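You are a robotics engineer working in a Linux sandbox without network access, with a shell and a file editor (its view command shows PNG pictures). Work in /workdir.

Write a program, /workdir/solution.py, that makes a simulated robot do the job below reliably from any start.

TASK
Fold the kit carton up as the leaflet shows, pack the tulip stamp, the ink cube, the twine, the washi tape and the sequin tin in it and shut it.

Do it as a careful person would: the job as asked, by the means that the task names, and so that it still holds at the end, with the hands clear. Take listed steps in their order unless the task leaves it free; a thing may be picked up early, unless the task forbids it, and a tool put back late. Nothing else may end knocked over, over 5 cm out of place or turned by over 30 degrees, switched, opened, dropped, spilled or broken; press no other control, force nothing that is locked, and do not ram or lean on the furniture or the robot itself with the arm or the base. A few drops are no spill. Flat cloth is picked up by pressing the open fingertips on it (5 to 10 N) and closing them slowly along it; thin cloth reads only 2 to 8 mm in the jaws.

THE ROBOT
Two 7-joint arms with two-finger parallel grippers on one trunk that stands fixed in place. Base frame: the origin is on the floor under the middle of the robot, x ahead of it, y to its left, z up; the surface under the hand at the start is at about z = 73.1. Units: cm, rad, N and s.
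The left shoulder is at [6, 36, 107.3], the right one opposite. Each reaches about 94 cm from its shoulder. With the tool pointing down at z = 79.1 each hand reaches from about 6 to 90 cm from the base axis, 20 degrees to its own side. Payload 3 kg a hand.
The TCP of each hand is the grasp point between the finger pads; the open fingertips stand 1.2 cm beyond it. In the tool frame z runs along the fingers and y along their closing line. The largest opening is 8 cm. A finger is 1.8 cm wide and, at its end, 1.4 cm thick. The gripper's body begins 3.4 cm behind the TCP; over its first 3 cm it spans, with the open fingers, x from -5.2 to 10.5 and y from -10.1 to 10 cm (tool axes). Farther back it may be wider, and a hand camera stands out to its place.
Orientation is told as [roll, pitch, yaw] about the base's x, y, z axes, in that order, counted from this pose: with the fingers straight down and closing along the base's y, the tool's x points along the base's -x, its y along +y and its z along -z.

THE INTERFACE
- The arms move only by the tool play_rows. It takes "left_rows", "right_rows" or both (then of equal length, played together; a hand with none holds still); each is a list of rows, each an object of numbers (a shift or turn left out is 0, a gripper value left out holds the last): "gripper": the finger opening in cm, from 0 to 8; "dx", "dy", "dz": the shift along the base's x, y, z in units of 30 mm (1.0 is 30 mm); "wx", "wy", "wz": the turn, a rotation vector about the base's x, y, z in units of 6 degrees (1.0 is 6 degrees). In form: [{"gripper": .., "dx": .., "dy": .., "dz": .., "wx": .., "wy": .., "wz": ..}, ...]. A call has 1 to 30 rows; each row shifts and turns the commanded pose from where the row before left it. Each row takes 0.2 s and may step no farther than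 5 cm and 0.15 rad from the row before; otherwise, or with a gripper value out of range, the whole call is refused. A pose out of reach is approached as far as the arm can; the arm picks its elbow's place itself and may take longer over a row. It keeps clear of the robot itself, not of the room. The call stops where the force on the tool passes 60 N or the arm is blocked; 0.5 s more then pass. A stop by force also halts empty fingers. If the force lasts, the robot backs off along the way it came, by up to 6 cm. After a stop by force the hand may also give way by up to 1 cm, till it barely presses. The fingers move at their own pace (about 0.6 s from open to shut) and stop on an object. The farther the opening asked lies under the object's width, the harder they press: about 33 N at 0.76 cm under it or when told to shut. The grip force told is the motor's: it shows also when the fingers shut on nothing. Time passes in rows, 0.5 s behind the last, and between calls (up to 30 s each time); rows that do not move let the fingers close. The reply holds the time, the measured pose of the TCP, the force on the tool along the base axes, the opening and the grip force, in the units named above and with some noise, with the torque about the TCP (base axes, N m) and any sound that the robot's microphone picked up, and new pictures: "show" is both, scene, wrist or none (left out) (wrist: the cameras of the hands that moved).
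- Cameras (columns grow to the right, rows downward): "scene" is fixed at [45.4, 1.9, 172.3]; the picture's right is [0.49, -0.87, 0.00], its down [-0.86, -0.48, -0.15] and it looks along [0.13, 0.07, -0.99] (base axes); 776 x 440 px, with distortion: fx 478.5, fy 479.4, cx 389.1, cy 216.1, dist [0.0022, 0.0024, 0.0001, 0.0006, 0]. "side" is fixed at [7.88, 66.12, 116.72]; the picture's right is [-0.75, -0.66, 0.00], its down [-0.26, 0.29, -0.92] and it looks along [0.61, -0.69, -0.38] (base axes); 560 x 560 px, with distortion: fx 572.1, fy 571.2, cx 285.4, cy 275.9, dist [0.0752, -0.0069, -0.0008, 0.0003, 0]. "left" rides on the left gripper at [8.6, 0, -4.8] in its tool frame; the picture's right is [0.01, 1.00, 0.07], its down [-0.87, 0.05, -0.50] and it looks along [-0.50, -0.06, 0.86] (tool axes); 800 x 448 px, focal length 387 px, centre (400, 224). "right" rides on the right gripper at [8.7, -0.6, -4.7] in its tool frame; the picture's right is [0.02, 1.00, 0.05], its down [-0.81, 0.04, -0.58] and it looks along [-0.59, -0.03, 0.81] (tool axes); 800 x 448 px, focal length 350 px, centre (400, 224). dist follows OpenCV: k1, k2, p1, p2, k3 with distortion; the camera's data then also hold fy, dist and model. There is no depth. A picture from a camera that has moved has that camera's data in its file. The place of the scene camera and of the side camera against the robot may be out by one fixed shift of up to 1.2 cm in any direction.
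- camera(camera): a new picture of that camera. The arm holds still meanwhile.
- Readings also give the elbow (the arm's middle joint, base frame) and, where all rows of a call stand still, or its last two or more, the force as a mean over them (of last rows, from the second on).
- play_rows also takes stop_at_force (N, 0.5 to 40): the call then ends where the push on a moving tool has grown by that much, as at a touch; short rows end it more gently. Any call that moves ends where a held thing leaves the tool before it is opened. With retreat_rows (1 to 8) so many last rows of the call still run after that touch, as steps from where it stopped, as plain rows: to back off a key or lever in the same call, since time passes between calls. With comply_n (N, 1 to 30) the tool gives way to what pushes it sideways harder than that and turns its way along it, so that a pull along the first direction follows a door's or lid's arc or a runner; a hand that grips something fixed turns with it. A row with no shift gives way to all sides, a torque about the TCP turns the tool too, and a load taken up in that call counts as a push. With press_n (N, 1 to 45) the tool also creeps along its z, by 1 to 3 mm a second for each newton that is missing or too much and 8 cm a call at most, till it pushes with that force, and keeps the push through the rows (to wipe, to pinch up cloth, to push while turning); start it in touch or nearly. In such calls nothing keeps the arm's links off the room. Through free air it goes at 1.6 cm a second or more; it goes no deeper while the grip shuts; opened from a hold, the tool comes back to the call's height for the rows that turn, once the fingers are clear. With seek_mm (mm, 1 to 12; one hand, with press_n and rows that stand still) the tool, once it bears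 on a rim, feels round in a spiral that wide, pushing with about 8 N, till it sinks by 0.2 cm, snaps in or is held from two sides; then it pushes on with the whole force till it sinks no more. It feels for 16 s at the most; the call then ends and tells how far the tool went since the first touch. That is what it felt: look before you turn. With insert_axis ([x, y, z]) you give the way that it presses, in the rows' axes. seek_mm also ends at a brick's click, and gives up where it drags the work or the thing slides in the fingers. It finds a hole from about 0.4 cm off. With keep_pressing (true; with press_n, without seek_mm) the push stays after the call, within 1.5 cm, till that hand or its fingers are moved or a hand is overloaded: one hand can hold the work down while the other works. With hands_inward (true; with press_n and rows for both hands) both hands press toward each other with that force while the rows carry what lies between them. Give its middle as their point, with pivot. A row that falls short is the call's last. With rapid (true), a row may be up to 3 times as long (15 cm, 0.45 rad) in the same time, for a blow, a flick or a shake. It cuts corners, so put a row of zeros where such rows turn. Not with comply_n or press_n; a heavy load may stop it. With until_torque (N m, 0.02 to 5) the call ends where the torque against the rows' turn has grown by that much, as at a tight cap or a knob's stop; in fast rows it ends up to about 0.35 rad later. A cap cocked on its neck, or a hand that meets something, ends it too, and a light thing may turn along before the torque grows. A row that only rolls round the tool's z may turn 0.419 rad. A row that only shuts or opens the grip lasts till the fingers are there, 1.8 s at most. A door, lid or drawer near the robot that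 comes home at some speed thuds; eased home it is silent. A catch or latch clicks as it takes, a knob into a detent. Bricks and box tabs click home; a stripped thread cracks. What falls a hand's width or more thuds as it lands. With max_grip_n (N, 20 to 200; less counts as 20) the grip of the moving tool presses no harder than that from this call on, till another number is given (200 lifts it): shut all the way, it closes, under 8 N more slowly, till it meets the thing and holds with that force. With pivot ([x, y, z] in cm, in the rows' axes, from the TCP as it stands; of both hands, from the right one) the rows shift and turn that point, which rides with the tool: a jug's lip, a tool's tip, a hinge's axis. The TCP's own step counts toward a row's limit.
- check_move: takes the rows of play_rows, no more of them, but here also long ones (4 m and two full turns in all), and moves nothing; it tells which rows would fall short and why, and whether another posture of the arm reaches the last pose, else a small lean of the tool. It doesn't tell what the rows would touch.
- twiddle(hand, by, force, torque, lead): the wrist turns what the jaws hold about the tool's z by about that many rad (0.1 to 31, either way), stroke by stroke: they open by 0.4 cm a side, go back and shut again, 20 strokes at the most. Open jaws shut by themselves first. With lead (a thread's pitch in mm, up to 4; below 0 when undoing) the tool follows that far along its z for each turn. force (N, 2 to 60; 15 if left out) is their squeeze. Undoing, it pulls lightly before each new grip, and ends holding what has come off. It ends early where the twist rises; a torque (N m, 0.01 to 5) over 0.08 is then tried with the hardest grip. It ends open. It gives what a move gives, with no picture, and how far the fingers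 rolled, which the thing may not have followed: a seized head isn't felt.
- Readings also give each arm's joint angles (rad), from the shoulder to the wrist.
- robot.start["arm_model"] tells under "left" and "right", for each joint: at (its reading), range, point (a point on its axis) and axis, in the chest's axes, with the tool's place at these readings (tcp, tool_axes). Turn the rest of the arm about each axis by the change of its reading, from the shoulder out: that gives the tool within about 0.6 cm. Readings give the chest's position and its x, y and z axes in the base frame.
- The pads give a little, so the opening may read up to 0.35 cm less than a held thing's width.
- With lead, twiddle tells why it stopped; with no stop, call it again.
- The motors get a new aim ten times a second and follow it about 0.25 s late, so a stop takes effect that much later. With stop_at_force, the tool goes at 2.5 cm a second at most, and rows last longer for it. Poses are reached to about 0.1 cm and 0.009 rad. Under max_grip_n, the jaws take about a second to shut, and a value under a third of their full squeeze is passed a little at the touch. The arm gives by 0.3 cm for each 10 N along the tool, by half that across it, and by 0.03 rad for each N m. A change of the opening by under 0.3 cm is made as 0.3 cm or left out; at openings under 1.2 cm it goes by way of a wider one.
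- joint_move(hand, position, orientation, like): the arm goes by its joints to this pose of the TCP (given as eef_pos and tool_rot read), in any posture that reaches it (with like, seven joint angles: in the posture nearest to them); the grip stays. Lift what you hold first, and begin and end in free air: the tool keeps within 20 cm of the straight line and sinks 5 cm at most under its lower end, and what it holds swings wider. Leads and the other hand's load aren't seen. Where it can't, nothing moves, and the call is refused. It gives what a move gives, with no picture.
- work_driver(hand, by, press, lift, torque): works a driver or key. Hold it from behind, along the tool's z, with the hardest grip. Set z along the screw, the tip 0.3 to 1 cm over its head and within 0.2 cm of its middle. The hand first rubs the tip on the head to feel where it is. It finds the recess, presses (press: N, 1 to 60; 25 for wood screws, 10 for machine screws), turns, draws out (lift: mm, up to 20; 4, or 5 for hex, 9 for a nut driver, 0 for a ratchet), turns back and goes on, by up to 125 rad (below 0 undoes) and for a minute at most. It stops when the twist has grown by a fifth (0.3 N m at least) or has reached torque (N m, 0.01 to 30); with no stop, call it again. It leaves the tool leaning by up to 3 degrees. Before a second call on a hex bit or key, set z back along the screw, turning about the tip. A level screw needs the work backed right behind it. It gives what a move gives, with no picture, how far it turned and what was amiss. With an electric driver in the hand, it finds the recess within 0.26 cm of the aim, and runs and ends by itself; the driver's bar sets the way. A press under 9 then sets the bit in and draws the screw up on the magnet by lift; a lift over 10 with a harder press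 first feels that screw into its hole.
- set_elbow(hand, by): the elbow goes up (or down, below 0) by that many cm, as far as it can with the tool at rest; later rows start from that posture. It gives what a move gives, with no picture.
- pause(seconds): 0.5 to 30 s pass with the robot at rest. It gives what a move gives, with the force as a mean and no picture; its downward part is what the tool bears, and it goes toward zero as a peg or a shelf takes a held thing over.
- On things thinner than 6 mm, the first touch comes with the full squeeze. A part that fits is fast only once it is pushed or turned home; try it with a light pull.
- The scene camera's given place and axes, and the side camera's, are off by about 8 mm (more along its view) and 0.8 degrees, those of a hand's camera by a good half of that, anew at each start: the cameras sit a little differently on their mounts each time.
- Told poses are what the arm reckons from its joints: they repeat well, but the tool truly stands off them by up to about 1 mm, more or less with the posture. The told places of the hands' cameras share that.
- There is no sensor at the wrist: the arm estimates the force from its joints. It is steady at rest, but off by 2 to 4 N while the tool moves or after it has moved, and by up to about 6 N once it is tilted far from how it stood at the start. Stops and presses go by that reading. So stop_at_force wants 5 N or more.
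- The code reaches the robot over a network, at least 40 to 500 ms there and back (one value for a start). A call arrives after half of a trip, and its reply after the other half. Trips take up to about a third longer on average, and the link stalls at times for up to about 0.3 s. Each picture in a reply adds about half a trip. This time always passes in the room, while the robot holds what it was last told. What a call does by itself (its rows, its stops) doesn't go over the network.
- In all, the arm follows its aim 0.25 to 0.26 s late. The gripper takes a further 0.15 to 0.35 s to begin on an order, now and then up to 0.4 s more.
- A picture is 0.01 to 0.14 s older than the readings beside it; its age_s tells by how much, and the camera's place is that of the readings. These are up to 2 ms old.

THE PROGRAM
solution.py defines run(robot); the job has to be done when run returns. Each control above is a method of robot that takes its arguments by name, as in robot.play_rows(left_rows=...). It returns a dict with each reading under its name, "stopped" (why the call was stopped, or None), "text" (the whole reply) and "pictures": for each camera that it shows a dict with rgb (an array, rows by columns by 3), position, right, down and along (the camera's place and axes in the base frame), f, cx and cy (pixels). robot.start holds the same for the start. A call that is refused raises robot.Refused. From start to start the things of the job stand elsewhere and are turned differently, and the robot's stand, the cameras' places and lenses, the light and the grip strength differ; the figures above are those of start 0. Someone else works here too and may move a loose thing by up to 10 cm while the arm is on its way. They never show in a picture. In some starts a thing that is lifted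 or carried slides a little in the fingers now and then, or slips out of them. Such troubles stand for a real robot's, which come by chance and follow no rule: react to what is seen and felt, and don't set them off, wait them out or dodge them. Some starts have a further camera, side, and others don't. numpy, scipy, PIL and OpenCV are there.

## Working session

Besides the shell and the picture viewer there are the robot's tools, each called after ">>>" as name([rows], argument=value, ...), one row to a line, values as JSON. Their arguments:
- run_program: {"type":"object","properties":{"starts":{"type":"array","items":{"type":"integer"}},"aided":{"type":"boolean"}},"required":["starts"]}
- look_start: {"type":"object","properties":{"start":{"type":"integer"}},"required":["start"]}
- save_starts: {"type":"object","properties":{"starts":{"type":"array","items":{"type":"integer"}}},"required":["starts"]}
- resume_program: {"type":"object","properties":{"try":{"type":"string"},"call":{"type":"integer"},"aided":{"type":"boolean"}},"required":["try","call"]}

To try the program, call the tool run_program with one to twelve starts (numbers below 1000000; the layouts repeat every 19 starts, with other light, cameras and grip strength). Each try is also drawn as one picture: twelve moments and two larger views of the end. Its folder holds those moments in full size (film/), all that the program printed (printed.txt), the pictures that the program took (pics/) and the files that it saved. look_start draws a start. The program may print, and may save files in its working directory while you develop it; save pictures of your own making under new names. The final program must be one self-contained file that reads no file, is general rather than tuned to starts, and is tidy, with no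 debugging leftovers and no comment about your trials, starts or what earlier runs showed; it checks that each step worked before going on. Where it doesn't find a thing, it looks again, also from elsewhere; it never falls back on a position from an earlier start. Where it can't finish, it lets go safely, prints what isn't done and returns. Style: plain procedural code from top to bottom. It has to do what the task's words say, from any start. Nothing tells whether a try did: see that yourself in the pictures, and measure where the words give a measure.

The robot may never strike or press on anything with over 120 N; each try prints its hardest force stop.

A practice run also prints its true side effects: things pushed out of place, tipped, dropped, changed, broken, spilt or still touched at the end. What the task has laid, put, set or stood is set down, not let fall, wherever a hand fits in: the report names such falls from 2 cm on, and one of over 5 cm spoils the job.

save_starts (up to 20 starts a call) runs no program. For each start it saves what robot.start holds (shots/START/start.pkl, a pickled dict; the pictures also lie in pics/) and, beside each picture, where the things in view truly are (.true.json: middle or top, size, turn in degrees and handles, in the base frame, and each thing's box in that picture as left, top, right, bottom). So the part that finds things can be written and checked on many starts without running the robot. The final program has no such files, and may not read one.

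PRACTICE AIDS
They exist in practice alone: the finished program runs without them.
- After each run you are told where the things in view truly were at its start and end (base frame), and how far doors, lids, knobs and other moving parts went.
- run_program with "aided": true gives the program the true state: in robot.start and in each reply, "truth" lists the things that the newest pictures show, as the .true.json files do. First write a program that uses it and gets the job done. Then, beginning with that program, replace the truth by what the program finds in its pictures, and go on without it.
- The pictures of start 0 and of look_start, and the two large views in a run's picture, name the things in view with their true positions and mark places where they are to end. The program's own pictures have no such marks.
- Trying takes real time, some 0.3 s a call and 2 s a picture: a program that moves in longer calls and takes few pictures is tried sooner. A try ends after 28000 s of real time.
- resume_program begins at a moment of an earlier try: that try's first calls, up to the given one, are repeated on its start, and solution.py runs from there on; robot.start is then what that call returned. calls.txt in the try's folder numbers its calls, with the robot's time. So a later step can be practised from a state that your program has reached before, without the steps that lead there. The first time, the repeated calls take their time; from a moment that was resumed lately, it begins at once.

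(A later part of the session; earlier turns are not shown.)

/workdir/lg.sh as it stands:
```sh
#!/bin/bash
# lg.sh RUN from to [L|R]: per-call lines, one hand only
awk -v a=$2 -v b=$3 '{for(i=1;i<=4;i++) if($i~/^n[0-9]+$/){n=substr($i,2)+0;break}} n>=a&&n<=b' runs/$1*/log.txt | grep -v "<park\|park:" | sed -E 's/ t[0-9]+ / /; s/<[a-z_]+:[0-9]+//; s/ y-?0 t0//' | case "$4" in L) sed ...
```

>>> resume_program(try="081_start317", call=304, aided=true)

```text
start 317: the program ran to its end; ended at 911 s after 42 calls; force stops 0; side effects: kit box front is still touched; kit box lid is still touched; kit box inner is still touched; picture: runs/085_start317/film.png
truly, at the start (base frame, cm): kit carton middle [57.2, -1.3, 73.4], turned -9.0 degrees; tulip stamp middle [81.4, 0.3, 74.3], turned 153.0 degrees; kit carton inside top [57.3, -1.1, 73.6], turned -9.0 degrees; ink cube middle [78.8, 13.1, 74.2], turned -39.0 degrees; twine middle [71.6, -18.4, 74.3], turned -81.0 degrees; washi tape middle [80.9, -32.5, 74.1], turned 16.0 degrees; sequin tin middle [77.4, -5.0, 74.2], turned -159.0 degrees; kit carton lid middle [60.6, 20.4, 73.4], turned to 0.0 degrees (shut 90.0, open 0.0); kit carton left lid wing middle [51.0, 22.2, 73.4], turned to 0.0 degrees (shut 90.0, open 0.0); kit carton lid flap middle [62.1, 30.5, 73.4], turned to 0.0 degrees (shut 90.0, open 0.0); kit carton right lid wing middle [70.2, 19.3, 73.4], turned to 0.0 degrees (shut 90.0, open 0.0); kit carton back wall middle [58.9, 9.8, 73.4], turned to -0.0 degrees (shut 90.0, open 0.0); kit carton left back ear middle [48.4, 11.4, 73.4], turned to 0.0 degrees (shut 90.0, open 0.0); model window wall middle [62.9, -45.0, 79.6], turned -15.0 degrees; kit carton right back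 ear middle [69.5, 8.2, 73.4], turned to 0.0 degrees (shut 90.0, open 0.0); model tulip middle [51.6, -47.4, 76.9], turned -105.0 degrees
truly, at the end (base frame, cm): kit carton middle [56.5, -6.0, 73.4], turned -2.0 degrees; tulip stamp middle [80.5, 21.3, 74.3], turned 169.0 degrees; ink cube middle [78.8, 13.1, 74.2], turned -39.0 degrees; twine middle [76.9, -18.6, 74.3], turned -96.0 degrees; washi tape middle [80.9, -32.5, 74.1], turned 16.0 degrees; sequin tin middle [76.9, -4.7, 74.2], turned -175.0 degrees; kit carton front wall middle [56.1, -15.6, 75.8], turned to 66.6 degrees (shut 90.0, open 0.0); kit carton inner wall middle [56.1, -14.7, 79.1], turned to 126.4 degrees (shut 90.0, open 0.0); kit carton wall top middle [56.0, -16.9, 78.4], turned to -24.9 degrees (shut 90.0, open 0.0); kit carton lid middle [57.3, 16.0, 73.4], turned to 0.0 degrees (shut 90.0, open 0.0); kit carton left front ear middle [50.8, -14.0, 76.1], turned to 90.6 degrees (shut 90.0, open 0.0); kit carton back wall middle [56.9, 5.3, 73.4], turned to -0.0 degrees (shut 90.0, open 0.0); kit carton left lid wing middle [47.7, 16.7, 73.4], turned to 0.2 degrees (shut 90.0, open 0.0); kit carton right lid wing middle [67.0, 15.9, 73.4], turned to 0.2 degrees (shut 90.0, open 0.0); kit carton left side middle [48.2, -5.6, 76.0], turned to 87.9 degrees (shut 90.0, open 0.0); kit carton left back ear middle [51.4, 2.5, 76.1], turned to 90.4 degrees (shut 90.0, open 0.0)
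truly, parts that move: kit carton lid turns from 90 (shut) to 0 (open) degrees: 0 at the start, 0 to 9.7 on the way, 0 at the end; kit carton left lid wing turns from 90 (shut) to 0 (open) degrees: 0 at the start, 0 to 0.2 on the way, 0.2 at the end; kit carton lid flap turns from 90 (shut) to 0 (open) degrees: 0 at the start, 0 to 0.4 on the way, 0.4 at the end; kit carton right lid wing turns from 90 (shut) to 0 (open) degrees: 0 at the start, 0 to 0.2 on the way, 0.2 at the end; kit carton back wall turns from 90 (shut) to 0 (open) degrees: -0 at the start, -12.6 to 1.8 on the way, -0 at the end; kit carton left back ear turns from 90 (shut) to 0 (open) degrees: 0 at the start, 0 to 90.4 on the way, 90.4 at the end; kit carton right back ear turns from 90 (shut) to 0 (open) degrees: 0 at the start, 0 to 91 on the way, 91 at the end; kit carton inner wall turns from 90 (shut) to 0 (open) degrees: 129.6 at the start, 76.3 to 131.9 on the way, 126.4 at the end
lock_front: the inner wall jammed
lock_front: the inner wall jammed
```

```bash
cd /workdir && wc -l dev/p[1-6].py && cat dev/p5.py
```

```text
  284 dev/p1.py
  131 dev/p2.py
  284 dev/p3.py
  283 dev/p4.py
  456 dev/p5.py
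   63 dev/p6.py
 1501 total


# ---------------------------------------------------------------- folding

def corner(axes, way):
    """From the TCP to the lowest edge of the shut fingertips, on their side that faces against way."""
    low = min((axes @ vec(i * .85, j * 1.4, TIP) for i in (1, -1) for j in (1, -1)), key=lambda c: c[2] + c @ way)
    return way * (low @ way) + Z * low[2]


def hold_down(hand, x, y, axes, depth=1.2):
    """Press the card on the table with open fingertips."""
    place = vec(x, y, CARD - corner(axes, X)[2])
    go(hand, (vec(x, y, 12), axes, 8), (place + Z, axes, 8))
    go(hand, (place - depth * Z, axes, 8), step=.3, hold=2)


def require(hand, least, *panels):
    """Check that these panels are folded at least so far."""
    look(hand, *panels)
    for name in panels:
        if job.state[name] < least:
            raise Trouble(f'the {name} stands at only {job.state[name]:.0f} degrees')


def break_crease(hand, name, crease, width, axes, first=24, second=45):
    """Push against a flat panel's edge and lift it by friction, twice, so that it stays a little up."""
    way = PANELS[name][2]
    axes = rot(2 * np.cross(Z, way)) @ axes

    def at(out, height):
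        return vec(*crease, height) + out * way - corner(axes, way), axes, 0

    def load(push, force):
        go(hand, at(width + .3, .5), at(width + .2, .03), at(width - push, .03), step=.3)
        for _ in range(3):
            felt = job.reply[hand + '_contact_force'] @ frame()[1] @ way
            if felt > force:
                break
            push += min(.6, (force + 3 - felt) / 14)
            go(hand, at(width - push, .03), step=.3)
        return push

    go(hand, at(width + 1, 11))
    look(hand, name)
    for _ in range(3):
        if job.state[name] > 11:
            return
        go(hand, at(width + 1, 1))
        push = load(.45, 8)
        go(hand, *[at(width * c - push, width * s) for c, s in map(cos_sin, np.linspace(3, first, 8))])
        go(hand, at(width + 1, 1.5), at(width + 1, .6), step=.5)
        push = load(max(.4, push - .3), 5)
        go(hand, *[at(width * c - push + .14 * s, width * s - .4) for c, s in map(cos_sin, np.linspace(7, second, 12))],
           step=.4)
        job.state[name] = .6 * (second - 15)
        go(hand, at(width + 1, width * cos_sin(second)[1]), at(width + 1, 11), step=1.2)
        look(hand, name)
    require(hand, 9, name)


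def fold_over(hand, name, crease, width, axes, angle, tilt):
    """Push a panel over to this angle and keep it there; it springs back to three fifths of that."""
    way = PANELS[name][2]

    def at(out, height):
        tilted = axes @ rot(tilt * np.clip(1.5 * (width - out) / width, 0, 1) * Y)
        return vec(*crease, height) + out * way - corner(tilted, way), tilted, 0

    def behind(angle):
        c, s = cos_sin(angle)
        if angle < 90:
            return at(width * c - .15 * s, max(.3, width * s - .9))
        return at((width - 1) * c - .15 * s, .15 + (width - 1) * s - .05 * c)

    go(hand, at(width + 1, 11))
    look(hand)
    go(hand, at(width + 1, 1.3))
    go(hand, at(width + 1, .3), *map(behind, (*np.linspace(17, 90, 14), *np.linspace(90, angle, 12))), step=.6)
    dwell()
    job.state[name] = .57 * angle
    go(hand, *map(behind, np.linspace(angle, 90, 6)), at(1.5, width), at(1.5, 11), step=1.2)


def raise_sides():
    sides = [s for s in ENDS if job.state[ENDS[s] + ' side'] < 70]
    park(left=.5, right=1.4)
    come('left', vec(0, 13, 14), tool(90, 35), 8)
    come('right', vec(-12, -15, 14), tool(90, -20), 0)
    look('right')
    hold_down('left', 0, 2, tool(90, 35))
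    for s in sides:
        if job.state[ENDS[s] + ' side'] < 12:
            go('right', (vec(12 * s, -15, 14), tool(90, -20), 0))
            break_crease('right', ENDS[s] + ' side', (8.17 * s, -6.5), WALL, tool(90, -15))
            go('right', (vec(12 * s, -15, 14), tool(90, -20), 0))
    go('right', (vec(-12, -15, 14), tool(90, -20), 0))
    lift('left')
    hold_down('left', -.7, 10.5, tool(0, 5))
    for s in sides:
        fold_over('right', ENDS[s] + ' side', (8.17 * s, -7), WALL, tool(90, -20), 163, -10)
        job.state.update({ENDS[s] + ' front ear': -25, ENDS[s] + ' back ear': -25})     # the floor levers them outward
    go('right', (vec(0, -14, 16), tool(90, -15), 8))
    lift('left')
    require('right', 70, 'near side', 'far side')


def fold_ear(hand, name, side, end):
    """Sweep an ear inward with one finger, then pinch it against its side wall."""
    def behind(angle, out=0, rise=0):
        c, s = cos_sin(angle)
        ear, face = vec(-side * s, end * c, 0), vec(side * c, end * s, 0)
        c, s = cos_sin(np.clip(angle, 5, 90))
        axes = tool(np.degrees(np.arctan2(-end * s, -side * c)), -10)
        tip = vec(8.17 * side, 8.32 * end, 1.5 + rise) + 3.9 * ear + (.15 + out) * face
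        return tip - 4 * vec(-side * s, end * c, 0) - axes @ vec(-.85, 0, TIP), axes, 8

    go(hand, behind(5, 5, 9), behind(5, 5))
    go(hand, *map(behind, np.linspace(5, 133, 20)), step=.8)
    place, axes, _ = behind(133)
    inward = (7.53 * side - place[0]) * X
    go(hand, *[(place + f * inward, axes, 8 - 6.26 * f) for f in np.linspace(.1, 1, 10)], hold=4)
    dwell()
    job.state[name] = 90
    go(hand, (place, axes, 3), *map(behind, (133, 120, 105, 90, 80)), behind(80, rise=9), step=1.5)


def fold_front_ears():
    come('left', vec(0, 18, 13), tool(0, 5), 8)
    come('right', vec(0, -14, 16), tool(90, -15), 8)
    look('right')
    hold_down('left', 0, 18, tool(0, 5))
    for s in (1, -1):
        if job.state[ENDS[s] + ' front ear'] < 60:
            look('right')
            fold_ear('right', ENDS[s] + ' front ear', s, -1)
    go('right', (vec(0, -16, 16), tool(90, -15), 8))
    lift('left')
    require('right', 60, 'near front ear', 'far front ear')


def fold_back_ears():
    come('right', vec(0, -14, 16), tool(90, -15), 8)
    come('left', vec(-8, 22, 14), tool(0, -10), 8)
    look('right')
    hold_down('right', 0, -12, tool(90, -20))
    for s in (-1, 1):
        if job.state[ENDS[s] + ' back ear'] < 60:
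            look('left')
            fold_ear('left', ENDS[s] + ' back ear', s, 1)
    go('left', (vec(0, 20, 16), tool(-45, 0), 8))
    lift('right')
    require('left', 60, 'near back ear', 'far back ear')


def on_front(wall, top, reach):
    """A point on the outside of the inner wall, with the front wall and the wall top at these angles."""
    point = vec(0, -8.68, CARD / 2)
    for angle, length in ((wall, WALL), (wall + min(top - 8, 92), .66), (wall + top, reach)):
        c, s = cos_sin(angle)
        point = point + length * vec(0, -c, s)
    return point - CARD / 2 * vec(0, s, c)


def raise_front():
    def tip_at(point, lean=2):
        axes = tool(0, 0, lean)
        return point - axes @ vec(0, 1.4, TIP), axes, 0

    def behind(wall, top=42):
        point = on_front(wall, top, 4.86) - 1.3 * Z if wall + top < 88 else on_front(wall, top, 3.56)
        return tip_at(point + .2 * Y, 2 + .35 * max(0, wall - 46))

    come('left', vec(0, 12, 13), tool(0, 5), 8)
    come('right', vec(0, -22, 14), tool(0, 5), 0)
    look('right')
    hold_down('left', -.2, 11.5, tool(0, 5))
    if job.state['front'] < 10:
        break_crease('right', 'top', (0, -13.9), 5.4, tool(0, 5), second=62)
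    go('right', tip_at(vec(0, -20.2, 6)), tip_at(vec(0, -20.2, 2)))
    go('right', tip_at(vec(0, -20.2, .7)), *[behind(0, top) for top in (22, 28, 35)],
       *map(behind, np.linspace(3, 91, 22)), step=.7)
    dwell()
    job.state.update(front=54, top=20, inner=3)
    go('right', *[behind(*angles) for angles in np.linspace((90, 42), (45, 18), 8)], tip_at(vec(0, -17, 12)), step=1)
    go('right', (vec(0, -18, 16), tool(0), 6))
    lift('left')
    require('right', 35, 'front')


def inner_finger_at(point, opening, roll=0):
    """A waypoint with the jaws astride the front wall."""
    axes = tool(0, 0, roll)
    return point - axes @ vec(0, opening / 2, TIP), axes, opening


def roll_inner_wall():
    """Push the front wall upright and the inner wall over the ears, till both are between the jaws."""
    def pushing(first, last, count):
        return [inner_finger_at(on_front(wall, top, 4) - 1.4 * Y, 6) for wall, top in np.linspace(first, last, count)]

    if job.state['top'] + job.state['inner'] < 75:
        go('right', (vec(0, -21, 13), tool(0), 6))
        go('right', *pushing((42, 18), (90, 45), 14), *pushing((91, 50), (91, 93), 10),
           *pushing((91, 90), (91, 62), 6), *pushing((91, 62), (91, 90), 6), step=.7)
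        go('right', *[inner_finger_at(on_front(91, *bend), 6) for bend in np.linspace((93, 2.7), (125, 3.4), 8)])
        go('right', *[inner_finger_at(on_front(90, 125, 3.4), opening) for opening in np.linspace(6, 4, 6)])
    else:
        go('right', inner_finger_at(vec(0, -5, 11), 8))
        go('right', inner_finger_at(vec(0, -5, 3), 8),
           *[inner_finger_at(vec(0, opening - 8.9, 4.5), opening) for opening in np.linspace(8, 4, 9)],
           inner_finger_at(on_front(90, 125, 3.4), 4), step=.6)
    job.state.update(top=45, inner=62)
    points = [on_front(90, *bend) for bend in np.linspace((125, 3.4), (155, 3.85), 14)]
    go('right', *[inner_finger_at(point, point[1] + 9.13) for point in points], hold=2)


def seat_tabs(depth):
    """Squeeze the inner wall to the ears. A fingertip keeps its tabs over their slots while the palm presses."""
    def at(y, z, opening, roll=0):
        return inner_finger_at(vec(0, y, z), opening, roll)

    def on_face(gap, roll, slack=0):
        return at(gap - 8.87, 1.3 + .6 * max(0, gap - 1.9), gap + slack, roll)     # lower, the wall's edge jams

    gap = job.reply['right_finger_gap']
    squeeze = np.linspace((gap, -9), (.9, 0), 8)    # the roll lifts the tabs, which drag on the floor
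    go('right', on_face(gap, -9, .6), turn=3)
    go('right', *[on_face(*pose) for pose in squeeze], hold=0)
    nudge('right', opening=0, hold=4)
    if job.reply['right_finger_gap'] > 2.4:
        raise Trouble('the inner wall jammed')
    if job.reply['right_finger_gap'] < 1.05:
        go('right', at(-8, 1.3, 1.25, -4), hold=3)
        rocking = [at(y, -depth, 1.25, roll) for y, roll in ((-8.6, -9), (-9.2, -12), (-8.2, -8))]
        go('right', at(-8.4, 1, 1.25, -8), *rocking, step=.15, turn=1, hold=2)
    go('right', at(-7.87, 1.2, 1.6), step=.3, hold=2)


def lock_front():
    come('left', vec(0, 19, 13), tool(0, 5), 8)
    come('right', vec(0, -18, 16), tool(0), 6)
    look('right', 'front')
    hold_down('left', -.4, 19, tool(0, 5))
    look('right')
    if job.clicks:
        go('right', (vec(0, -8.35, 12), tool(0), 5), (vec(0, -8.35, 3), tool(0), 5))
    else:
        roll_inner_wall()
    for depth in (.6, .8, .9, .9):
        if not job.clicks:
            seat_tabs(depth)
    if not job.clicks:
        raise Trouble('the tabs did not click')
    job.state.update({'front': 90, 'top': 82, 'inner': 98, 'near side': 90, 'far side': 90})
    free_tray()
    lift('left')
    require('right', 80, 'front')
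    job.locked = ['near side', 'far side', 'near front ear', 'far front ear', 'front', 'top', 'inner']


def tray_pose():
    """Where the tray is finished: drawn to the right if there is room, so that its lid lies between the arms."""
    goal = work_pose()
    y = np.clip(-8, goal['y'] - 9, goal['y'])
    room = room_for(vec([goal['x'], y - 12, 0]), tool(90, -35))[0]
    return {**goal, 'y': y + np.clip(4 - room, 0, 4), 'yaw': 0}


def hold_tray():
    """Grip the front wall with the right hand and draw the tray to its place."""
    come('right', vec(0, -8.35, 14), tool(0), 4)
    look('right', 'back')
    go('right', (vec(0, -8.35, 10), tool(0), 4), (vec(0, -8.35, 3.7), tool(0), 4))
    nudge('right', opening=0, hold=4, max_grip_n=25)
    if not .3 < job.reply['right_finger_gap'] < 1.6:
        raise Trouble('the front wall was not gripped')
    job.state = tray_pose()
    tip_tray(0)


def tip_tray(angle):
    go('right', (-8.83 * Y + rot(angle * X) @ vec(0, .48, 3.7), tool(0, 0, angle), 0), step=1, turn=2)


def free_tray():
    """Let go of the front wall and press on it with the palm, since a grip lets its tabs work up in their slots."""
    nudge('right', opening=5, hold=3, max_grip_n=200)
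    go('right', (vec(0, -8.35, .7), tool(0), 5), step=.25)
    dwell()
    lift('right', 16)


def on_lid(back, lid, along, inward=0):
    """A point so far along the lid and toward its inner side, with the back wall and the lid at these angles."""
    c, s = cos_sin(back + lid)
    return vec(0, 8.68, CARD / 2) + WALL * vec(0, *cos_sin(back)) + along * vec(0, c, s) + inward * vec(0, -s, c)


def behind_lid(back, lid, lean, along, away=0):
    """A waypoint with the open fingertips against the outside of the lid."""
    axes, face = tool(90, lean), vec(0, *cos_sin(back + lid + 90))
    return on_lid(back, lid, along, -CARD / 2 - away - .85 * abs(axes[:, 0] @ face)) - TIP * axes[:, 2], axes, 8


def raise_back():
    """Tip the tray so that the lid leaves the table, slip the fingers under it and push the back wall up."""
    lean, along = (62, 14) if job.state['flap'] > 30 else (55, 18.5)
    place, axes, _ = behind_lid(11, 0, lean, along)
    hold_tray()
    come('left', vec(0, 39, 18), tool(90, 20), 8)
    go('left', (vec(0, 39, place[2]), axes, 8))
    tip_tray(14)
    go('left', (place, axes, 8), step=2)
    tip_tray(0)
    go('left', *[behind_lid(*angles, lean, along) for angles in np.linspace((11, 0), (90, 13), 20)])
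    dwell()
    job.state['back'] = 35
    go('left', *[behind_lid(*angles, lean, along) for angles in np.linspace((90, 13), (18, 0), 16)],
       behind_lid(18, 0, lean, 25))
    free_tray()
    require('right', 18, 'back')


def lay_lid_back():
    """Press the lid on the table, where its wings and flap can be creased."""
    axes = tool(90, 20)
    way = [(on_lid(back, 0, 14, CARD / 2) - corner(axes, Y), axes, 8) for back in (*range(50, 4, -4), 4, 3, 2, 1, 0)]
    come('left', vec(0, 24, 23), axes, 8)
    go('left', *way)
    job.state['back'] = 3
    lift('left')


def fold_wings():
    wings = [s for s in ENDS if job.state[ENDS[s] + ' wing'] < 80]
    if job.state['back'] > 15:
        hold_tray()
        lay_lid_back()
        free_tray()
    park(left=.3, right=1)
    come('left', vec(0, 38, 16), tool(0, 5), 0)
    come('right', vec(0, 12, 16), tool(90, -18), 8)
    look('right')
    hold_down('right', 0, 16.3, tool(90, -18), 1.5)
    if job.state['flap'] < 12:
        break_crease('left', 'flap', (0, 30.06), FLAP, tool(0, 5), 27, 50)
    for s in wings[::-1]:
        if job.state[ENDS[s] + ' wing'] < 12:
            go('left', (vec(12 * s, 36, 14), tool(90, 20), 0))
            break_crease('left', ENDS[s] + ' wing', (7.72 * s, 26.3), 4.18, tool(90, 20), 27, 50)
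            go('left', (vec(12 * s, 36, 14), tool(90, 20), 0))
    lift('right', 6)
    hold_down('right', 0, 13.6, tool(90, -18))
    for s in wings:
        go('left', (vec(12 * s, 36, 14), tool(90, 20), 0))
        fold_over('left', ENDS[s] + ' wing', (7.72 * s, 25.5), 4.18, tool(90, 18), 166, 3)
        go('left', (vec(9 * s, 36, 14), tool(90, 20), 0))
    go('left', (vec(0, 36, 18), tool(90, 25), 8))
    lift('right', 16)
    require('left', 80, 'near wing', 'far wing')


def fold_flap():
    come('left', vec(0, 38, 14), tool(0), 0)
    if job.state['flap'] < 10:
        come('right', vec(0, 12, 16), tool(90, -18), 8)
        hold_down('right', 0, 16.3, tool(90, -18), 1.5)
        break_crease('left', 'flap', (0, 30.06), FLAP, tool(0, 5), 27, 50)
        lift('right', 16)
    hold_tray()
    fold_over('left', 'flap', (0, 30.06), FLAP, tool(0, 5), 95, 0)
    go('left', (vec(0, 36, 16), tool(0), 8))
    free_tray()
    look('left', 'back')
    require('left', 35, 'flap')


def lid_ajar():
    """The angle by which the lid stands open: an open and a shut carton are tried on the view from above."""
    park()
    before, states = job.state, []
    for back, lid, flap in ((45, 20, 58), (88, 91, 88)):
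        job.state = {**before, 'back': back, 'lid': lid, 'flap': flap}
        pictures = look('left', 'back')
        states.append(job.state)
    job.state = max(states, key=lambda state: agreement(pictures, state))
    come('right', vec(0, -10, 18), tool(0), 8)
    look('right', 'lid')
    return 180 - job.state['back'] - job.state['lid']


def tuck_lid():
    """The left hand swings the lid over, and the right one steers the flap in behind the front wall."""
    def fingertip_at(point, roll=11, opening=4.4):
        axes = tool(0, 0, roll)
        return point - axes @ vec(0, -opening / 2, TIP), axes, opening

    def on_flap(lid, flap):
        c, s = cos_sin(flap)
        return fingertip_at(on_lid(90, lid, LID + 2.2 * c, 2.2 * s) + CARD / 2 * vec(0, *cos_sin(lid + flap)))

    def backing(y, z):
        return vec(0, y, z) - tool(90, 55) @ vec(.85, 0, TIP), tool(90, 55), 8

    def backstop(y, z):
        return vec(0, y, z) - tool(90, -35) @ vec(-.85, 0, TIP), tool(90, -35), 8

    if np.linalg.norm(frame(tray_pose())[0] - frame()[0]) > 3:
        hold_tray()
        nudge('right', opening=3, hold=3, max_grip_n=200)
    come('right', vec(0, -10, 18), tool(90, -18), 8)
    look('right')
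    low = np.clip(job.state['back'] - 4, 12, 18)
    come('left', vec(0, 44, 22), tool(90, 20), 8)
    go('left', behind_lid(low, 0, 62, 28))
    go('right', backstop(-10.5, 9), backstop(-10.5, 3.8))
    go('right', backstop(-8.85, 3.8), step=.4)
    go('left', behind_lid(low, 0, 62, 14))
    go('left', *[behind_lid(*angles, 60, 14) for angles in np.linspace((low, 0), (90, 10), 20)])
    go('left', *[behind_lid(90, lid, 60, np.interp(lid, (30, 46), (14, 6)))
                 for lid in (*range(10, 30, 5), *range(30, 47, 2))])
    go('left', *[behind_lid(90, lid, 68, 6) for lid in (46, 51, 56)])
    go('right', backstop(-10.5, 3.8), (vec(0, -14.2, 7.3), tool(90, -27), 8), step=.8)
    go('left', *[behind_lid(90, lid, 68, 6) for lid in (61, 66)])
    job.state.update(back=90, lid=63)
    place, axes, opening = on_flap(72, 60)
    go('right', (vec(0, -14.2, 16), tool(90, -27), opening), (place + vec(0, -4, 6), axes, opening),
       (place + 4 * Z, axes, opening))
    go('right', on_flap(72, 60), step=.7)
    go('left', behind_lid(90, 66, 68, 6, 2), backing(12, 9), backing(12, 4.4), backing(8.85, 4.4), step=1)
    for first, last in (((72, 60), (72, 85)), ((72, 85), (72, 106)), ((72, 106), (79, 103))):
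        go('right', *[on_flap(*angles) for angles in np.linspace(first, last, 6)])
    nudge('right', opening=8, hold=2)
    job.state.update(lid=90, flap=90)
    go('right', fingertip_at(vec(0, -11.5, 6.5), 8, 8), fingertip_at(vec(0, -11.5, 4.5), 8, 8), step=.5)
    dwell(4)
    lift('right', 18)
    go('left', backing(12, 4.4), backing(16, 12), step=1.5)


def shut():
    """Tuck the lid in and press it home."""
    if lid_ajar() > 7:
        tuck_lid()
        if lid_ajar() > 12:
            raise Trouble('the flap did not go in')
    home = vec(0, -5.3, WALL + CARD + TIP + .2)
    go('right', (home + 6 * Z, tool(0), 0), hold=3)
    go('right', (home, tool(0), 0), step=.3)
    dwell(4)
    stuck = measured('right')[0][2] > job.aim['right'][0][2] + .4
    lift('right', 18)
    if lid_ajar() > 7 or stuck:
        raise Trouble('the lid did not go home')
    park()
```

```bash
cd /workdir && cat dev/p6.py && ./lg.sh 085 265 340 R | cut -c1-220
```

```text
# ---------------------------------------------------------------- the job

FOLDS = [raise_sides, fold_front_ears, fold_back_ears, raise_front, lock_front,
         raise_back, fold_wings, fold_flap, raise_back]


def let_go():
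    """Put back what is held, free both hands and lift them clear."""
    dwell(2)
    held, job.held = job.held, None
    if held:
        hand = held.origin[0]
        job.things[held.name].at = job.falls[held.name] = measured(hand)[0][:2]
        if job.reply[hand + '_finger_gap'] > EMPTY:
            job.held = held
            set_down(*held.origin)
    for hand in HANDS:
        if job.aim[hand][2] < 8:
            nudge(hand, opening=8, hold=4, max_grip_n=200)
    for hand in HANDS:
        lift(hand, 18)


def attempt(step):
    """Do a step, and again if it goes wrong. Tells whether it worked."""
    for _ in range(15 if step in (lay_out, pack) else 6):
        try:
            park()
            if step in FOLDS:
                make_room()
            step()
            return True
        except (Trouble, job.robot.Refused) as trouble:
            print(f'{step.__name__}: {trouble}')
            debug_trouble(trouble)  #D
        try:
            let_go()
        except (Trouble, job.robot.Refused) as trouble:
            print(f'letting go: {trouble}')
    return False


def run(robot):
    job.robot, job.reply = robot, robot.start
    job.clicks, job.held, job.things, job.falls, job.locked, job.packed = 0, None, {}, {}, [], []
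    job.state = {'x': 0, 'y': 0, 'yaw': 0, 'z': 73, **dict.fromkeys(PANELS, 0),
                 **{(camera, i): 0 for camera in ('scene', *HANDS) for i in range(6)}}
    job.room = np.full(PLAN.shape[:2], 99, np.float32)
    job.aim, job.mounts, job.shoulders = {}, {}, {}
    for hand in HANDS:
        (place, axes), camera = measured(hand), robot.start['pictures'][hand]
        job.aim[hand] = place, axes, 8
        job.mounts[hand] = (camera['position'] - place) @ axes, camera['along'] @ axes
        job.shoulders[hand] = vec(*robot.start['chest position']) + robot.start['arm_model'][hand]['point'][0]
    steps = [survey, lay_out, *FOLDS, pack, shut]
    steps = debug_steps(steps)  #D
    for i, step in enumerate(steps):
        if not attempt(step):
            print('Not done:', ', '.join(left.__name__ for left in steps[i:]))
            return
    print('The carton is folded, packed and shut.')
look n267 keep_track seen260 err[0.12,0.03] y-0.1 ns=84 fs=91 nfe=89 ffe=93 nbe=90 fbe=92 fro=49 top=29 inn=16
STEP 6 lock_front n267 at 56.52,-5.87,357.91,73.29
  n268 travel:563 R[-14.88,-46.67,32.70] F[1,0,-0] g8.0 C[-0.1,-0.0,0.1] ns=89 fs=89 nbe=90 fbe=91
  n269 travel:563 R[-0.09,-17.96,16.04] F[0,1,-0] g6.01 C[-0.1,-0.0,0.1] fro=53 top=3 inn=78
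look n271 lock_front seen159 err[0.03,0.01] y-0.2 !top=46/3 !inn=31/78
  n272 hold_down:996 R[0.05,-17.92,16.04] F[0,1,-0] g6.01 C[-0.0,-0.0,0.1]
  n273 hold_down:997 R[-0.00,-17.94,16.12] F[0,1,-0] g6.01 C[-0.0,-0.1,0.1]
look n275 lock_front seen149 err[0.05,0.20] y-0.4 !top=46/3 !inn=34/78
  n276 roll_inner_wall:1191 R[-0.20,-8.93,12.26] F[-1,-1,0] g8.0 C[-0.1,-0.2,0.1] nfe=91 ffe=92 tab[-8.57,8.50]
  n277 roll_inner_wall:1192 R[-0.13,-6.91,5.80] F[2,-1,1] g4.02 C[-0.1,-0.2,0.3] y0 t1 fro=90 top=1 inn=76 tab[-3.67,7.05]
  n278 roll_inner_wall:1192 R[-0.22,-7.13,4.70] F[-3,-2,2] g4.02 C[-0.1,-0.2,0.1] tab[-3.86,7.18]
  n279 roll_inner_wall:1197 R[-0.21,-7.67,4.66] F[-16,-7,36] g3.35 C[-0.1,-0.2,0.1] fro=85 top=-23 inn=105 tab[-4.39,7.01]
  n280 seat_tabs:1210 R[-0.19,-7.17,4.40] F[-6,-2,14] g4.02 C[-0.1,-0.2,0.1] fro=89 top=-2 inn=78 tab[-3.85,7.23]
  n281 seat_tabs:1211 R[-0.16,-8.63,4.50] F[-19,-14,45] g2.96 C[-0.1,-0.2,0.1] fro=76 top=-31 inn=111 tab[-5.62,7.64]
  n282 seat_tabs:1212 R[-0.16,-8.64,4.50] F[-19,-14,46] g2.96 C[-0.1,-0.2,0.1] tab[-5.62,7.64]
TROUBLE n282 the inner wall jammed
  n283 dwell:464 R[-0.14,-8.64,4.50] F[-18,-14,46] g2.96 C[-0.1,-0.2,0.1]
  n284 let_go:1459 R[-0.16,-8.38,2.64] F[-2,1,0] g8.0 C[-0.1,-0.2,0.1] fro=52 top=2
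  n285 lift:535 R[-0.06,-8.35,2.60] F[-2,1,0] g8.0 C[-0.1,-0.2,0.1]
  n286 lift:535 R[-0.09,-8.34,18.10] F[-0,1,-1] g8.0 C[-0.1,-0.2,0.1] top=-4 inn=78
  n287 lift:535 R[-0.08,-8.35,18.08] F[0,1,-0] g8.0 C[-0.1,-0.2,0.1]
  n289 lift:535 R[-0.06,-8.32,22.11] F[0,-0,0] g8.0 C[-0.1,-0.2,0.1]
look n292 keep_track seen235 err[0.19,0.13] y0.0 top=45 inn=62
STEP 6 lock_front n292 at 56.60,-5.88,358.01,73.29
  n293 travel:563 R[-15.11,-46.59,32.78] F[0,1,-0] g8.0 C[-0.2,-0.1,0.1]
  n294 travel:563 R[-0.15,-17.91,16.23] F[0,1,0] g6.01 C[-0.2,-0.1,0.1]
look n296 lock_front seen172 err[0.10,0.12] y-0.0 !top=24/-4 !inn=53/78
  n297 hold_down:996 R[-0.02,-17.90,16.18] F[-1,1,-0] g6.01 C[-0.1,-0.1,0.1]
  n298 hold_down:997 R[-0.12,-17.91,16.22] F[-0,1,-0] g6.01 C[-0.1,-0.1,0.1]
look n300 lock_front seen171 err[0.10,0.08] y-0.0 !top=21/-4 !inn=56/78
  n301 roll_inner_wall:1191 R[-0.17,-8.84,12.37] F[-1,1,-0] g8.0 C[-0.1,-0.1,0.1] tab[-9.12,8.86]
  n302 roll_inner_wall:1192 R[-0.11,-6.75,5.83] F[-1,-1,-0] g3.98 C[-0.0,-0.1,0.3] y0 t1 nfe=94 fro=91 tab[-3.68,7.25]
  n303 roll_inner_wall:1192 R[-0.16,-7.06,4.76] F[-1,-1,1] g3.98 C[-0.0,-0.1,0.1] nfe=91 fro=88 tab[-4.07,7.55]
  n304 roll_inner_wall:1197 R[-0.07,-7.70,3.96] F[-7,-7,19] g3.31 C[-0.0,-0.1,0.1] fro=83 top=-23 inn=104 tab[-4.66,7.21]
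  n305 seat_tabs:1210 R[-0.12,-7.17,3.81] F[0,-1,-1] g3.94 C[-0.0,-0.1,0.4] y0 t2 fro=85 top=-2 inn=93 bac=2 tab[-4.02,6.23]
  n306 seat_tabs:1211 R[-0.11,-8.85,3.14] F[-6,-16,14] g2.85 C[-0.0,-0.1,0.1] fro=68 top=-25 inn=125 bac=-0 tab[-6.00,6.40]
  n307 seat_tabs:1212 R[-0.10,-8.99,3.08] F[-5,-18,12] g2.77 C[-0.0,-0.1,0.1] fro=67 inn=126 tab[-6.15,6.33]
TROUBLE n307 the inner wall jammed
```

```bash
cd /workdir && cat dev/p3.py
```

```text
# ---------------------------------------------------------------- moving and looking

def tool(yaw, pitch=0, roll=0):
    """Axes of a hand. Yaw turns the side opposite its camera away from x, and pitch leans the hand to that side."""
    return rot(yaw * Z) @ rot(pitch * Y) @ rot(roll * X) @ DOWN


def heading(hand, axes):
    """The yaw of a hand, counted within the range of its wrist."""
    return wrap(np.degrees(np.arctan2(-axes[0, 1], axes[1, 1])) + 60 * HANDS[hand]) - 60 * HANDS[hand]


def wrist_twist(hand, at, yaw):
    """How far the wrist is turned outward when the hand has this yaw at this point of the base frame."""
    ahead, aside = at[:2] - job.shoulders[hand][:2]
    return HANDS[hand] * (yaw - np.degrees(np.arctan2(aside, ahead)))


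def local(place, axes, opening):
    """A waypoint of the base frame in the carton's frame."""
    origin, turn = frame()
    return (place - origin) @ turn, turn.T @ axes, opening


def measured(hand):
    axes = Rotation.from_euler('xyz', job.reply[hand + '_tool_rot']).as_matrix() @ DOWN
    return vec(*job.reply[hand + '_eef_pos']), axes


def turn_between(old, new):
    return Rotation.from_matrix(new @ old.T).as_rotvec(degrees=True)


def row_between(old, new):
    """The row that leads from one waypoint of the base frame to the next."""
    numbers = *(new[0] - old[0]) / 3, *turn_between(old[1], new[1]) / 6, np.clip(new[2], 0, 8)
    return dict(zip(('dx', 'dy', 'dz', 'wx', 'wy', 'wz', 'gripper'), map(float, numbers)))


def note(reply):
    job.reply = reply
    job.clicks += ' '.join(re.findall('heard:.*', reply['text'])).count('click')


def dwell(seconds=9):
    """Keep still, so that a crease sets."""
    note(job.robot.pause(seconds=seconds))


def move(ways, step=3, turn=7, hold=1, **options):
    """Lead each hand through its waypoints (place, axes, opening), both in step."""
    origin, axes = frame()
    paths = {hand: [job.aim[hand]] for hand in HANDS}
    for i in range(max(map(len, ways.values()))):
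        legs = {}
        for hand, path in paths.items():
            goal = ways[hand][i] if i < len(ways.get(hand, ())) else local(*path[-1])
            legs[hand] = origin + axes @ goal[0] - path[-1][0], turn_between(path[-1][1], axes @ goal[1]), goal[2]
        count = 1 + int(max(max(np.linalg.norm(s) / step, np.linalg.norm(t) / turn) for s, t, _ in legs.values()))
        for hand, (shift, twist, opening) in legs.items():
            place, held, _ = paths[hand][-1]
            paths[hand] += [(place + f * shift, rot(f * twist) @ held, opening)
                            for f in np.linspace(0, 1, count + 1)[1:]]
    paths = {hand: path[1:] + path[-1:] * hold for hand, path in paths.items()}
    hands, stops = list(ways), 0
    while paths['left']:
        rows = {}
        for hand in hands:
            path = [job.aim[hand]] + paths[hand][:30]
            rows[hand + '_rows'] = list(map(row_between, path, path[1:]))
            job.aim[hand] = path[-1]
        note(job.robot.play_rows(**rows, **options))
        done, why = 30, job.reply['stopped']
        if why:
            job.aim = {hand: (*measured(hand), job.aim[hand][2]) for hand in HANDS}
            hands, stops, row = HANDS, stops + 1, re.search(r'row (\d+)', why)
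            if 'stop_at_force' in options and 'left the tool' not in why:
                return
            if 'left the tool' not in why or job.held or stops > 5:
                raise Trouble(why)
            done = int(row[1]) - 1 if row else 0    # card that slides out of the jaws is no reason to stop
        paths = {hand: path[done:] for hand, path in paths.items()}
    if job.held and job.reply[job.held.origin[0] + '_finger_gap'] < EMPTY:
        raise Trouble(f'the {job.held.name} slipped out of the fingers')
    for hand in ways:
        if np.linalg.norm(measured(hand)[0] - job.aim[hand][0]) > 2.5:
            job.aim[hand] = (*measured(hand), job.aim[hand][2])
            raise Trouble(f'the {hand} arm fell short')


def go(hand, *way, **options):
    move({hand: way}, **options)


def nudge(hand, shift=0, opening=None, **options):
    place, axes, last = local(*job.aim[hand])
    go(hand, (place + shift, axes, last if opening is None else opening), **options)


def overreach(hand, places, axes):
    """By how much the arm is too short for its TCP to be at these places of the base frame."""
    to_flange = places - 21 * axes[:, 2] - job.shoulders[hand]
    along = to_flange @ axes[:, 2]
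    return np.hypot(along, np.sqrt((to_flange ** 2).sum(-1) - along ** 2) - 8.8) - 71.3


def in_reach(hand, place, axes):
    """A place of the base frame, drawn toward the shoulder as far as the arm needs."""
    outward = (place - job.shoulders[hand]) * (1, 1, 0)
    return place - 1.1 * max(0, overreach(hand, place, axes) - .2) * outward / np.linalg.norm(outward)


def lift(hand, height=13):
    """Ease a hand off what it touches and raise it to this height."""
    place, axes, opening = job.aim[hand]
    way = job.state['z'] + height - place[2]
    if way > 2:
        go(hand, *[local(in_reach(hand, place + rise * Z, axes), axes, opening) for rise in (.5, 1, 1.5, 2, way)])
    if np.linalg.norm(measured(hand)[0] - job.aim[hand][0]) > .4:
        job.aim[hand] = (*measured(hand), opening)


def bulges(places, axes):
    """Where the body and the camera of a hand stick out, seen from above, with its TCP at each of these places."""
    points = vec([0, 0, 0], [-5.2, 0, -5], [-3, 10, -5], [3, 10, -5], [-3, -10, -5], [3, -10, -5], [10.5, 0, -6],
                 [0, 5, -5], [0, -5, -5], [5, 0, -12], [-5, 0, -12])
    return places[:, None, :2] + (points @ axes.T)[:, :2]


def room_for(places, axes):
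    """How far a hand stays from anything large with its TCP at these places of the base frame."""
    return sample(job.room, cells(bulges(places, axes)), 99).min(1)


def travel(hand, place, axes, opening, height=22):
    """Go up, across and down to a pose of the base frame, over whatever stands in the way."""
    start, old, _ = job.aim[hand]
    yaws = heading(hand, old), heading(hand, axes)
    tilt = turn_between(rot((yaws[1] - yaws[0]) * Z) @ old, axes)
    way = [(start + f * (place - start), rot(f * tilt) @ rot(f * (yaws[1] - yaws[0]) * Z) @ old)
           for f in np.linspace(0, 1, 9)]
    if min(room_for(at[None], held)[0] for at, held in way) < 1.5:
        height = max(height, 16)
    lift(hand, height)
    way = [(vec(*at[:2], max(at[2], job.state['z'] + height)), held) for at, held in way] + [(place, axes)]
    go(hand, *[local(in_reach(hand, at, held), held, opening) for at, held in way], step=4, hold=2)


def come(hand, place, axes, opening):
    """Travel to a pose of the carton's frame."""
    origin, turn = frame()
    travel(hand, origin + turn @ place, turn @ axes, opening)


def park(**swings):
    """Take hands out of the way and out of the scene camera's view, with their elbows swung so far out (rad)."""
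    for hand, swing in (swings or dict.fromkeys(HANDS, 0)).items():
        place = vec(40, 52 * HANDS[hand], 106)
        posture = vec(-.19, -.54, -.23, 2.62, -.14, 1.05, -.32) + swing * vec(-.8, 0, .75, 0, .45, 0, -.35)
        if np.linalg.norm(job.aim[hand][0] - place) > 3:
            travel(hand, place, tool(0), 8)
        if abs(posture - job.reply[hand + '_joint angles'])[::2].max() > .12:
            note(job.robot.joint_move(hand=hand, position=place.tolist(), orientation=[0, 0, 0], like=posture.tolist()))
            job.aim[hand] = (*measured(hand), 8)


def snap(camera):
    return {**job.robot.camera(camera=camera)['pictures'][camera], 'name': camera}


def view(hand, point, axes, distance):
    """A picture from a hand's camera, aimed at a point of the table (base frame)."""
    place, along = job.mounts[hand]
    travel(hand, vec(*point[:2], job.state['z']) - axes @ (place + distance * along), axes, 8)
    return snap(hand)


def look(hand, *panels):
    """Bring the carton's pose and angles up to date; these panels may stand at any angle. Gives the pictures."""
    pictures = [snap(hand), snap('scene')]
    loose = [name for name in PANELS if name in panels or job.state[name] and name not in job.locked]
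    spread = {'x': 1, 'y': 1, 'yaw': 3, **dict.fromkeys(loose, 6)}
    state, seen = fit(pictures, job.state, spread)
    elsewhere = fit(pictures, search(pictures[1], job.state['yaw'] + np.arange(-40, 41, 8), 14), spread)
    if elsewhere[1] > 1.2 * seen + 5 and agreement(pictures, elsewhere[0]) > agreement(pictures, state):
        state, seen = elsewhere
    for name in panels:
        trials = [{**state, name: angle} for angle in range(-50 * ('ear' in name.split()), 101, 5)]
        scores = [agreement(pictures, trial) - 3 * abs(trial[name] - state[name]) for trial in trials]
        state, seen = max((state, seen), fit(pictures, trials[np.argmax(scores)], spread), key=lambda found: found[1])
    if seen < 15:
        raise Trouble('the carton was not seen')
    job.state = state
    debug_look(seen, pictures)  #D
    return pictures


# ---------------------------------------------------------------- finding everything

def middle(state):
    """The middle of the flat blank in the base frame."""
    origin, axes = frame(state)
    return origin + axes @ (7.3 * Y)


def find_things(pictures, names):
    """The best sighting of each of these things in the pictures."""
    sightings = [spot_things(picture, (30, -55), (98, 75)) for picture in pictures]
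    things = {name: thing for name, thing in job.things.items() if name not in names}
    for _, name, i in sorted([(-found[name].score, name, i) for i, found in enumerate(sightings) for name in found]):
        apart = all(np.linalg.norm(sightings[i][name].at - other.at) > 2.5 for other in things.values())
        if name in names and name not in things and apart:
            things[name] = sightings[i][name]
    return things


def look_for(names):
    """Search the table for these things, from other places each time that one is missing."""
    pictures = []
    for ahead, aside in ((78, 16), (58, 12), (80, 30), (55, 50)):
        for hand, side in HANDS.items():
            park()
            pictures.append(view(hand, (ahead, aside * side), tool(0, 10), 42))
        park()
        things = find_things(pictures + [snap('scene')], names)
        if all(name in things and things[name].score > .65 for name in names):
            break
    job.things.update(things)
    if len(things) < len(THINGS):
        raise Trouble('not found: ' + ', '.join(THINGS.keys() - things.keys()))


def keep_track():
    """Look at the carton from above, and search for the things that are no longer seen where they were."""
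    park()
    pictures, lost = look('left')[::-1], []
    for name, thing in job.things.items():
        sightings = (spot_things(picture, thing.at - 5, thing.at + 5).get(name) for picture in pictures)
        if not any(found and np.linalg.norm(found.at - thing.at) < 1.5 for found in sightings):
            lost.append(name)
    if lost:
        debug_found(str(lost), 'left', DOWN, {})  #D
        look_for(lost)


def survey():
    """Find the blank, the errors of the cameras' mounts, the table, the things and the table's height."""
    pictures = [snap('scene')]
    pose = {'x': 2, 'y': 2, 'yaw': 4}
    job.state = search(pictures[0], range(0, 360, 4))
    reverse = search(pictures[0], job.state['yaw'] + np.arange(168, 193, 4))
    job.state = max(fit(pictures, job.state, pose), fit(pictures, reverse, pose), key=lambda found: found[1])[0]
    for hand, side in HANDS.items():
        point = middle(job.state) + 8 * side * Y
        pictures += [view(hand, point - 6 * X, tool(0, 25), 42), view(hand, point + 8 * X, tool(0, 5), 40),
                     view(hand, point, tool(-70 * side, 10), 30), view(hand, point, tool(0, 10), 22)]
        park()
    mounts = {(camera, i): .8 if camera == 'scene' else .4 for camera in ('scene', *HANDS) for i in range(6)}
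    reaches = (4, 3, 3, 2, 2, 1.5, 1, 1, .5, .5, .25, .15, .15)
    rough = fit(pictures[1:], job.state, {**pose, 'z': 1.5}, reaches[:8])[0]
    job.state, seen = fit(pictures, rough, {**pose, **mounts, 'z': 1.5}, reaches)
    if seen < 70:
        raise Trouble('the blank was not found')
    map_table(pictures)
    look_for(THINGS)
    map_table(pictures)
    origin, axes = frame()
    spot = max((origin + y * axes[:, 1] for y in (0, 5, 10)),
               key=lambda at: min([9] + [np.linalg.norm(at[:2] - thing.at) for thing in job.things.values()]))
    travel('left', spot + 14 * Z, tool(0), 0)
    place, axes, _ = local(spot, tool(0), 0)
    look('left')
    go('left', (place + 14 * Z, axes, 0), (place + 3.2 * Z, axes, 0), hold=2)
    go('left', (place, axes, 0), step=.15, stop_at_force=8)
    height, touched = measured('left')[0][2] - TIP - CARD - .06, job.reply['stopped']
    lift('left')
    if not touched or abs(height - job.state['z']) > 1:
        raise Trouble('the table was not felt where it was seen')
    state = fit(pictures, {**rough, 'z': height}, {**pose, **mounts}, reaches)[0]
    job.state = {**state, **{key: job.state[key] for key in pose}}
    look('left')
    job.pictures = pictures  #D
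```

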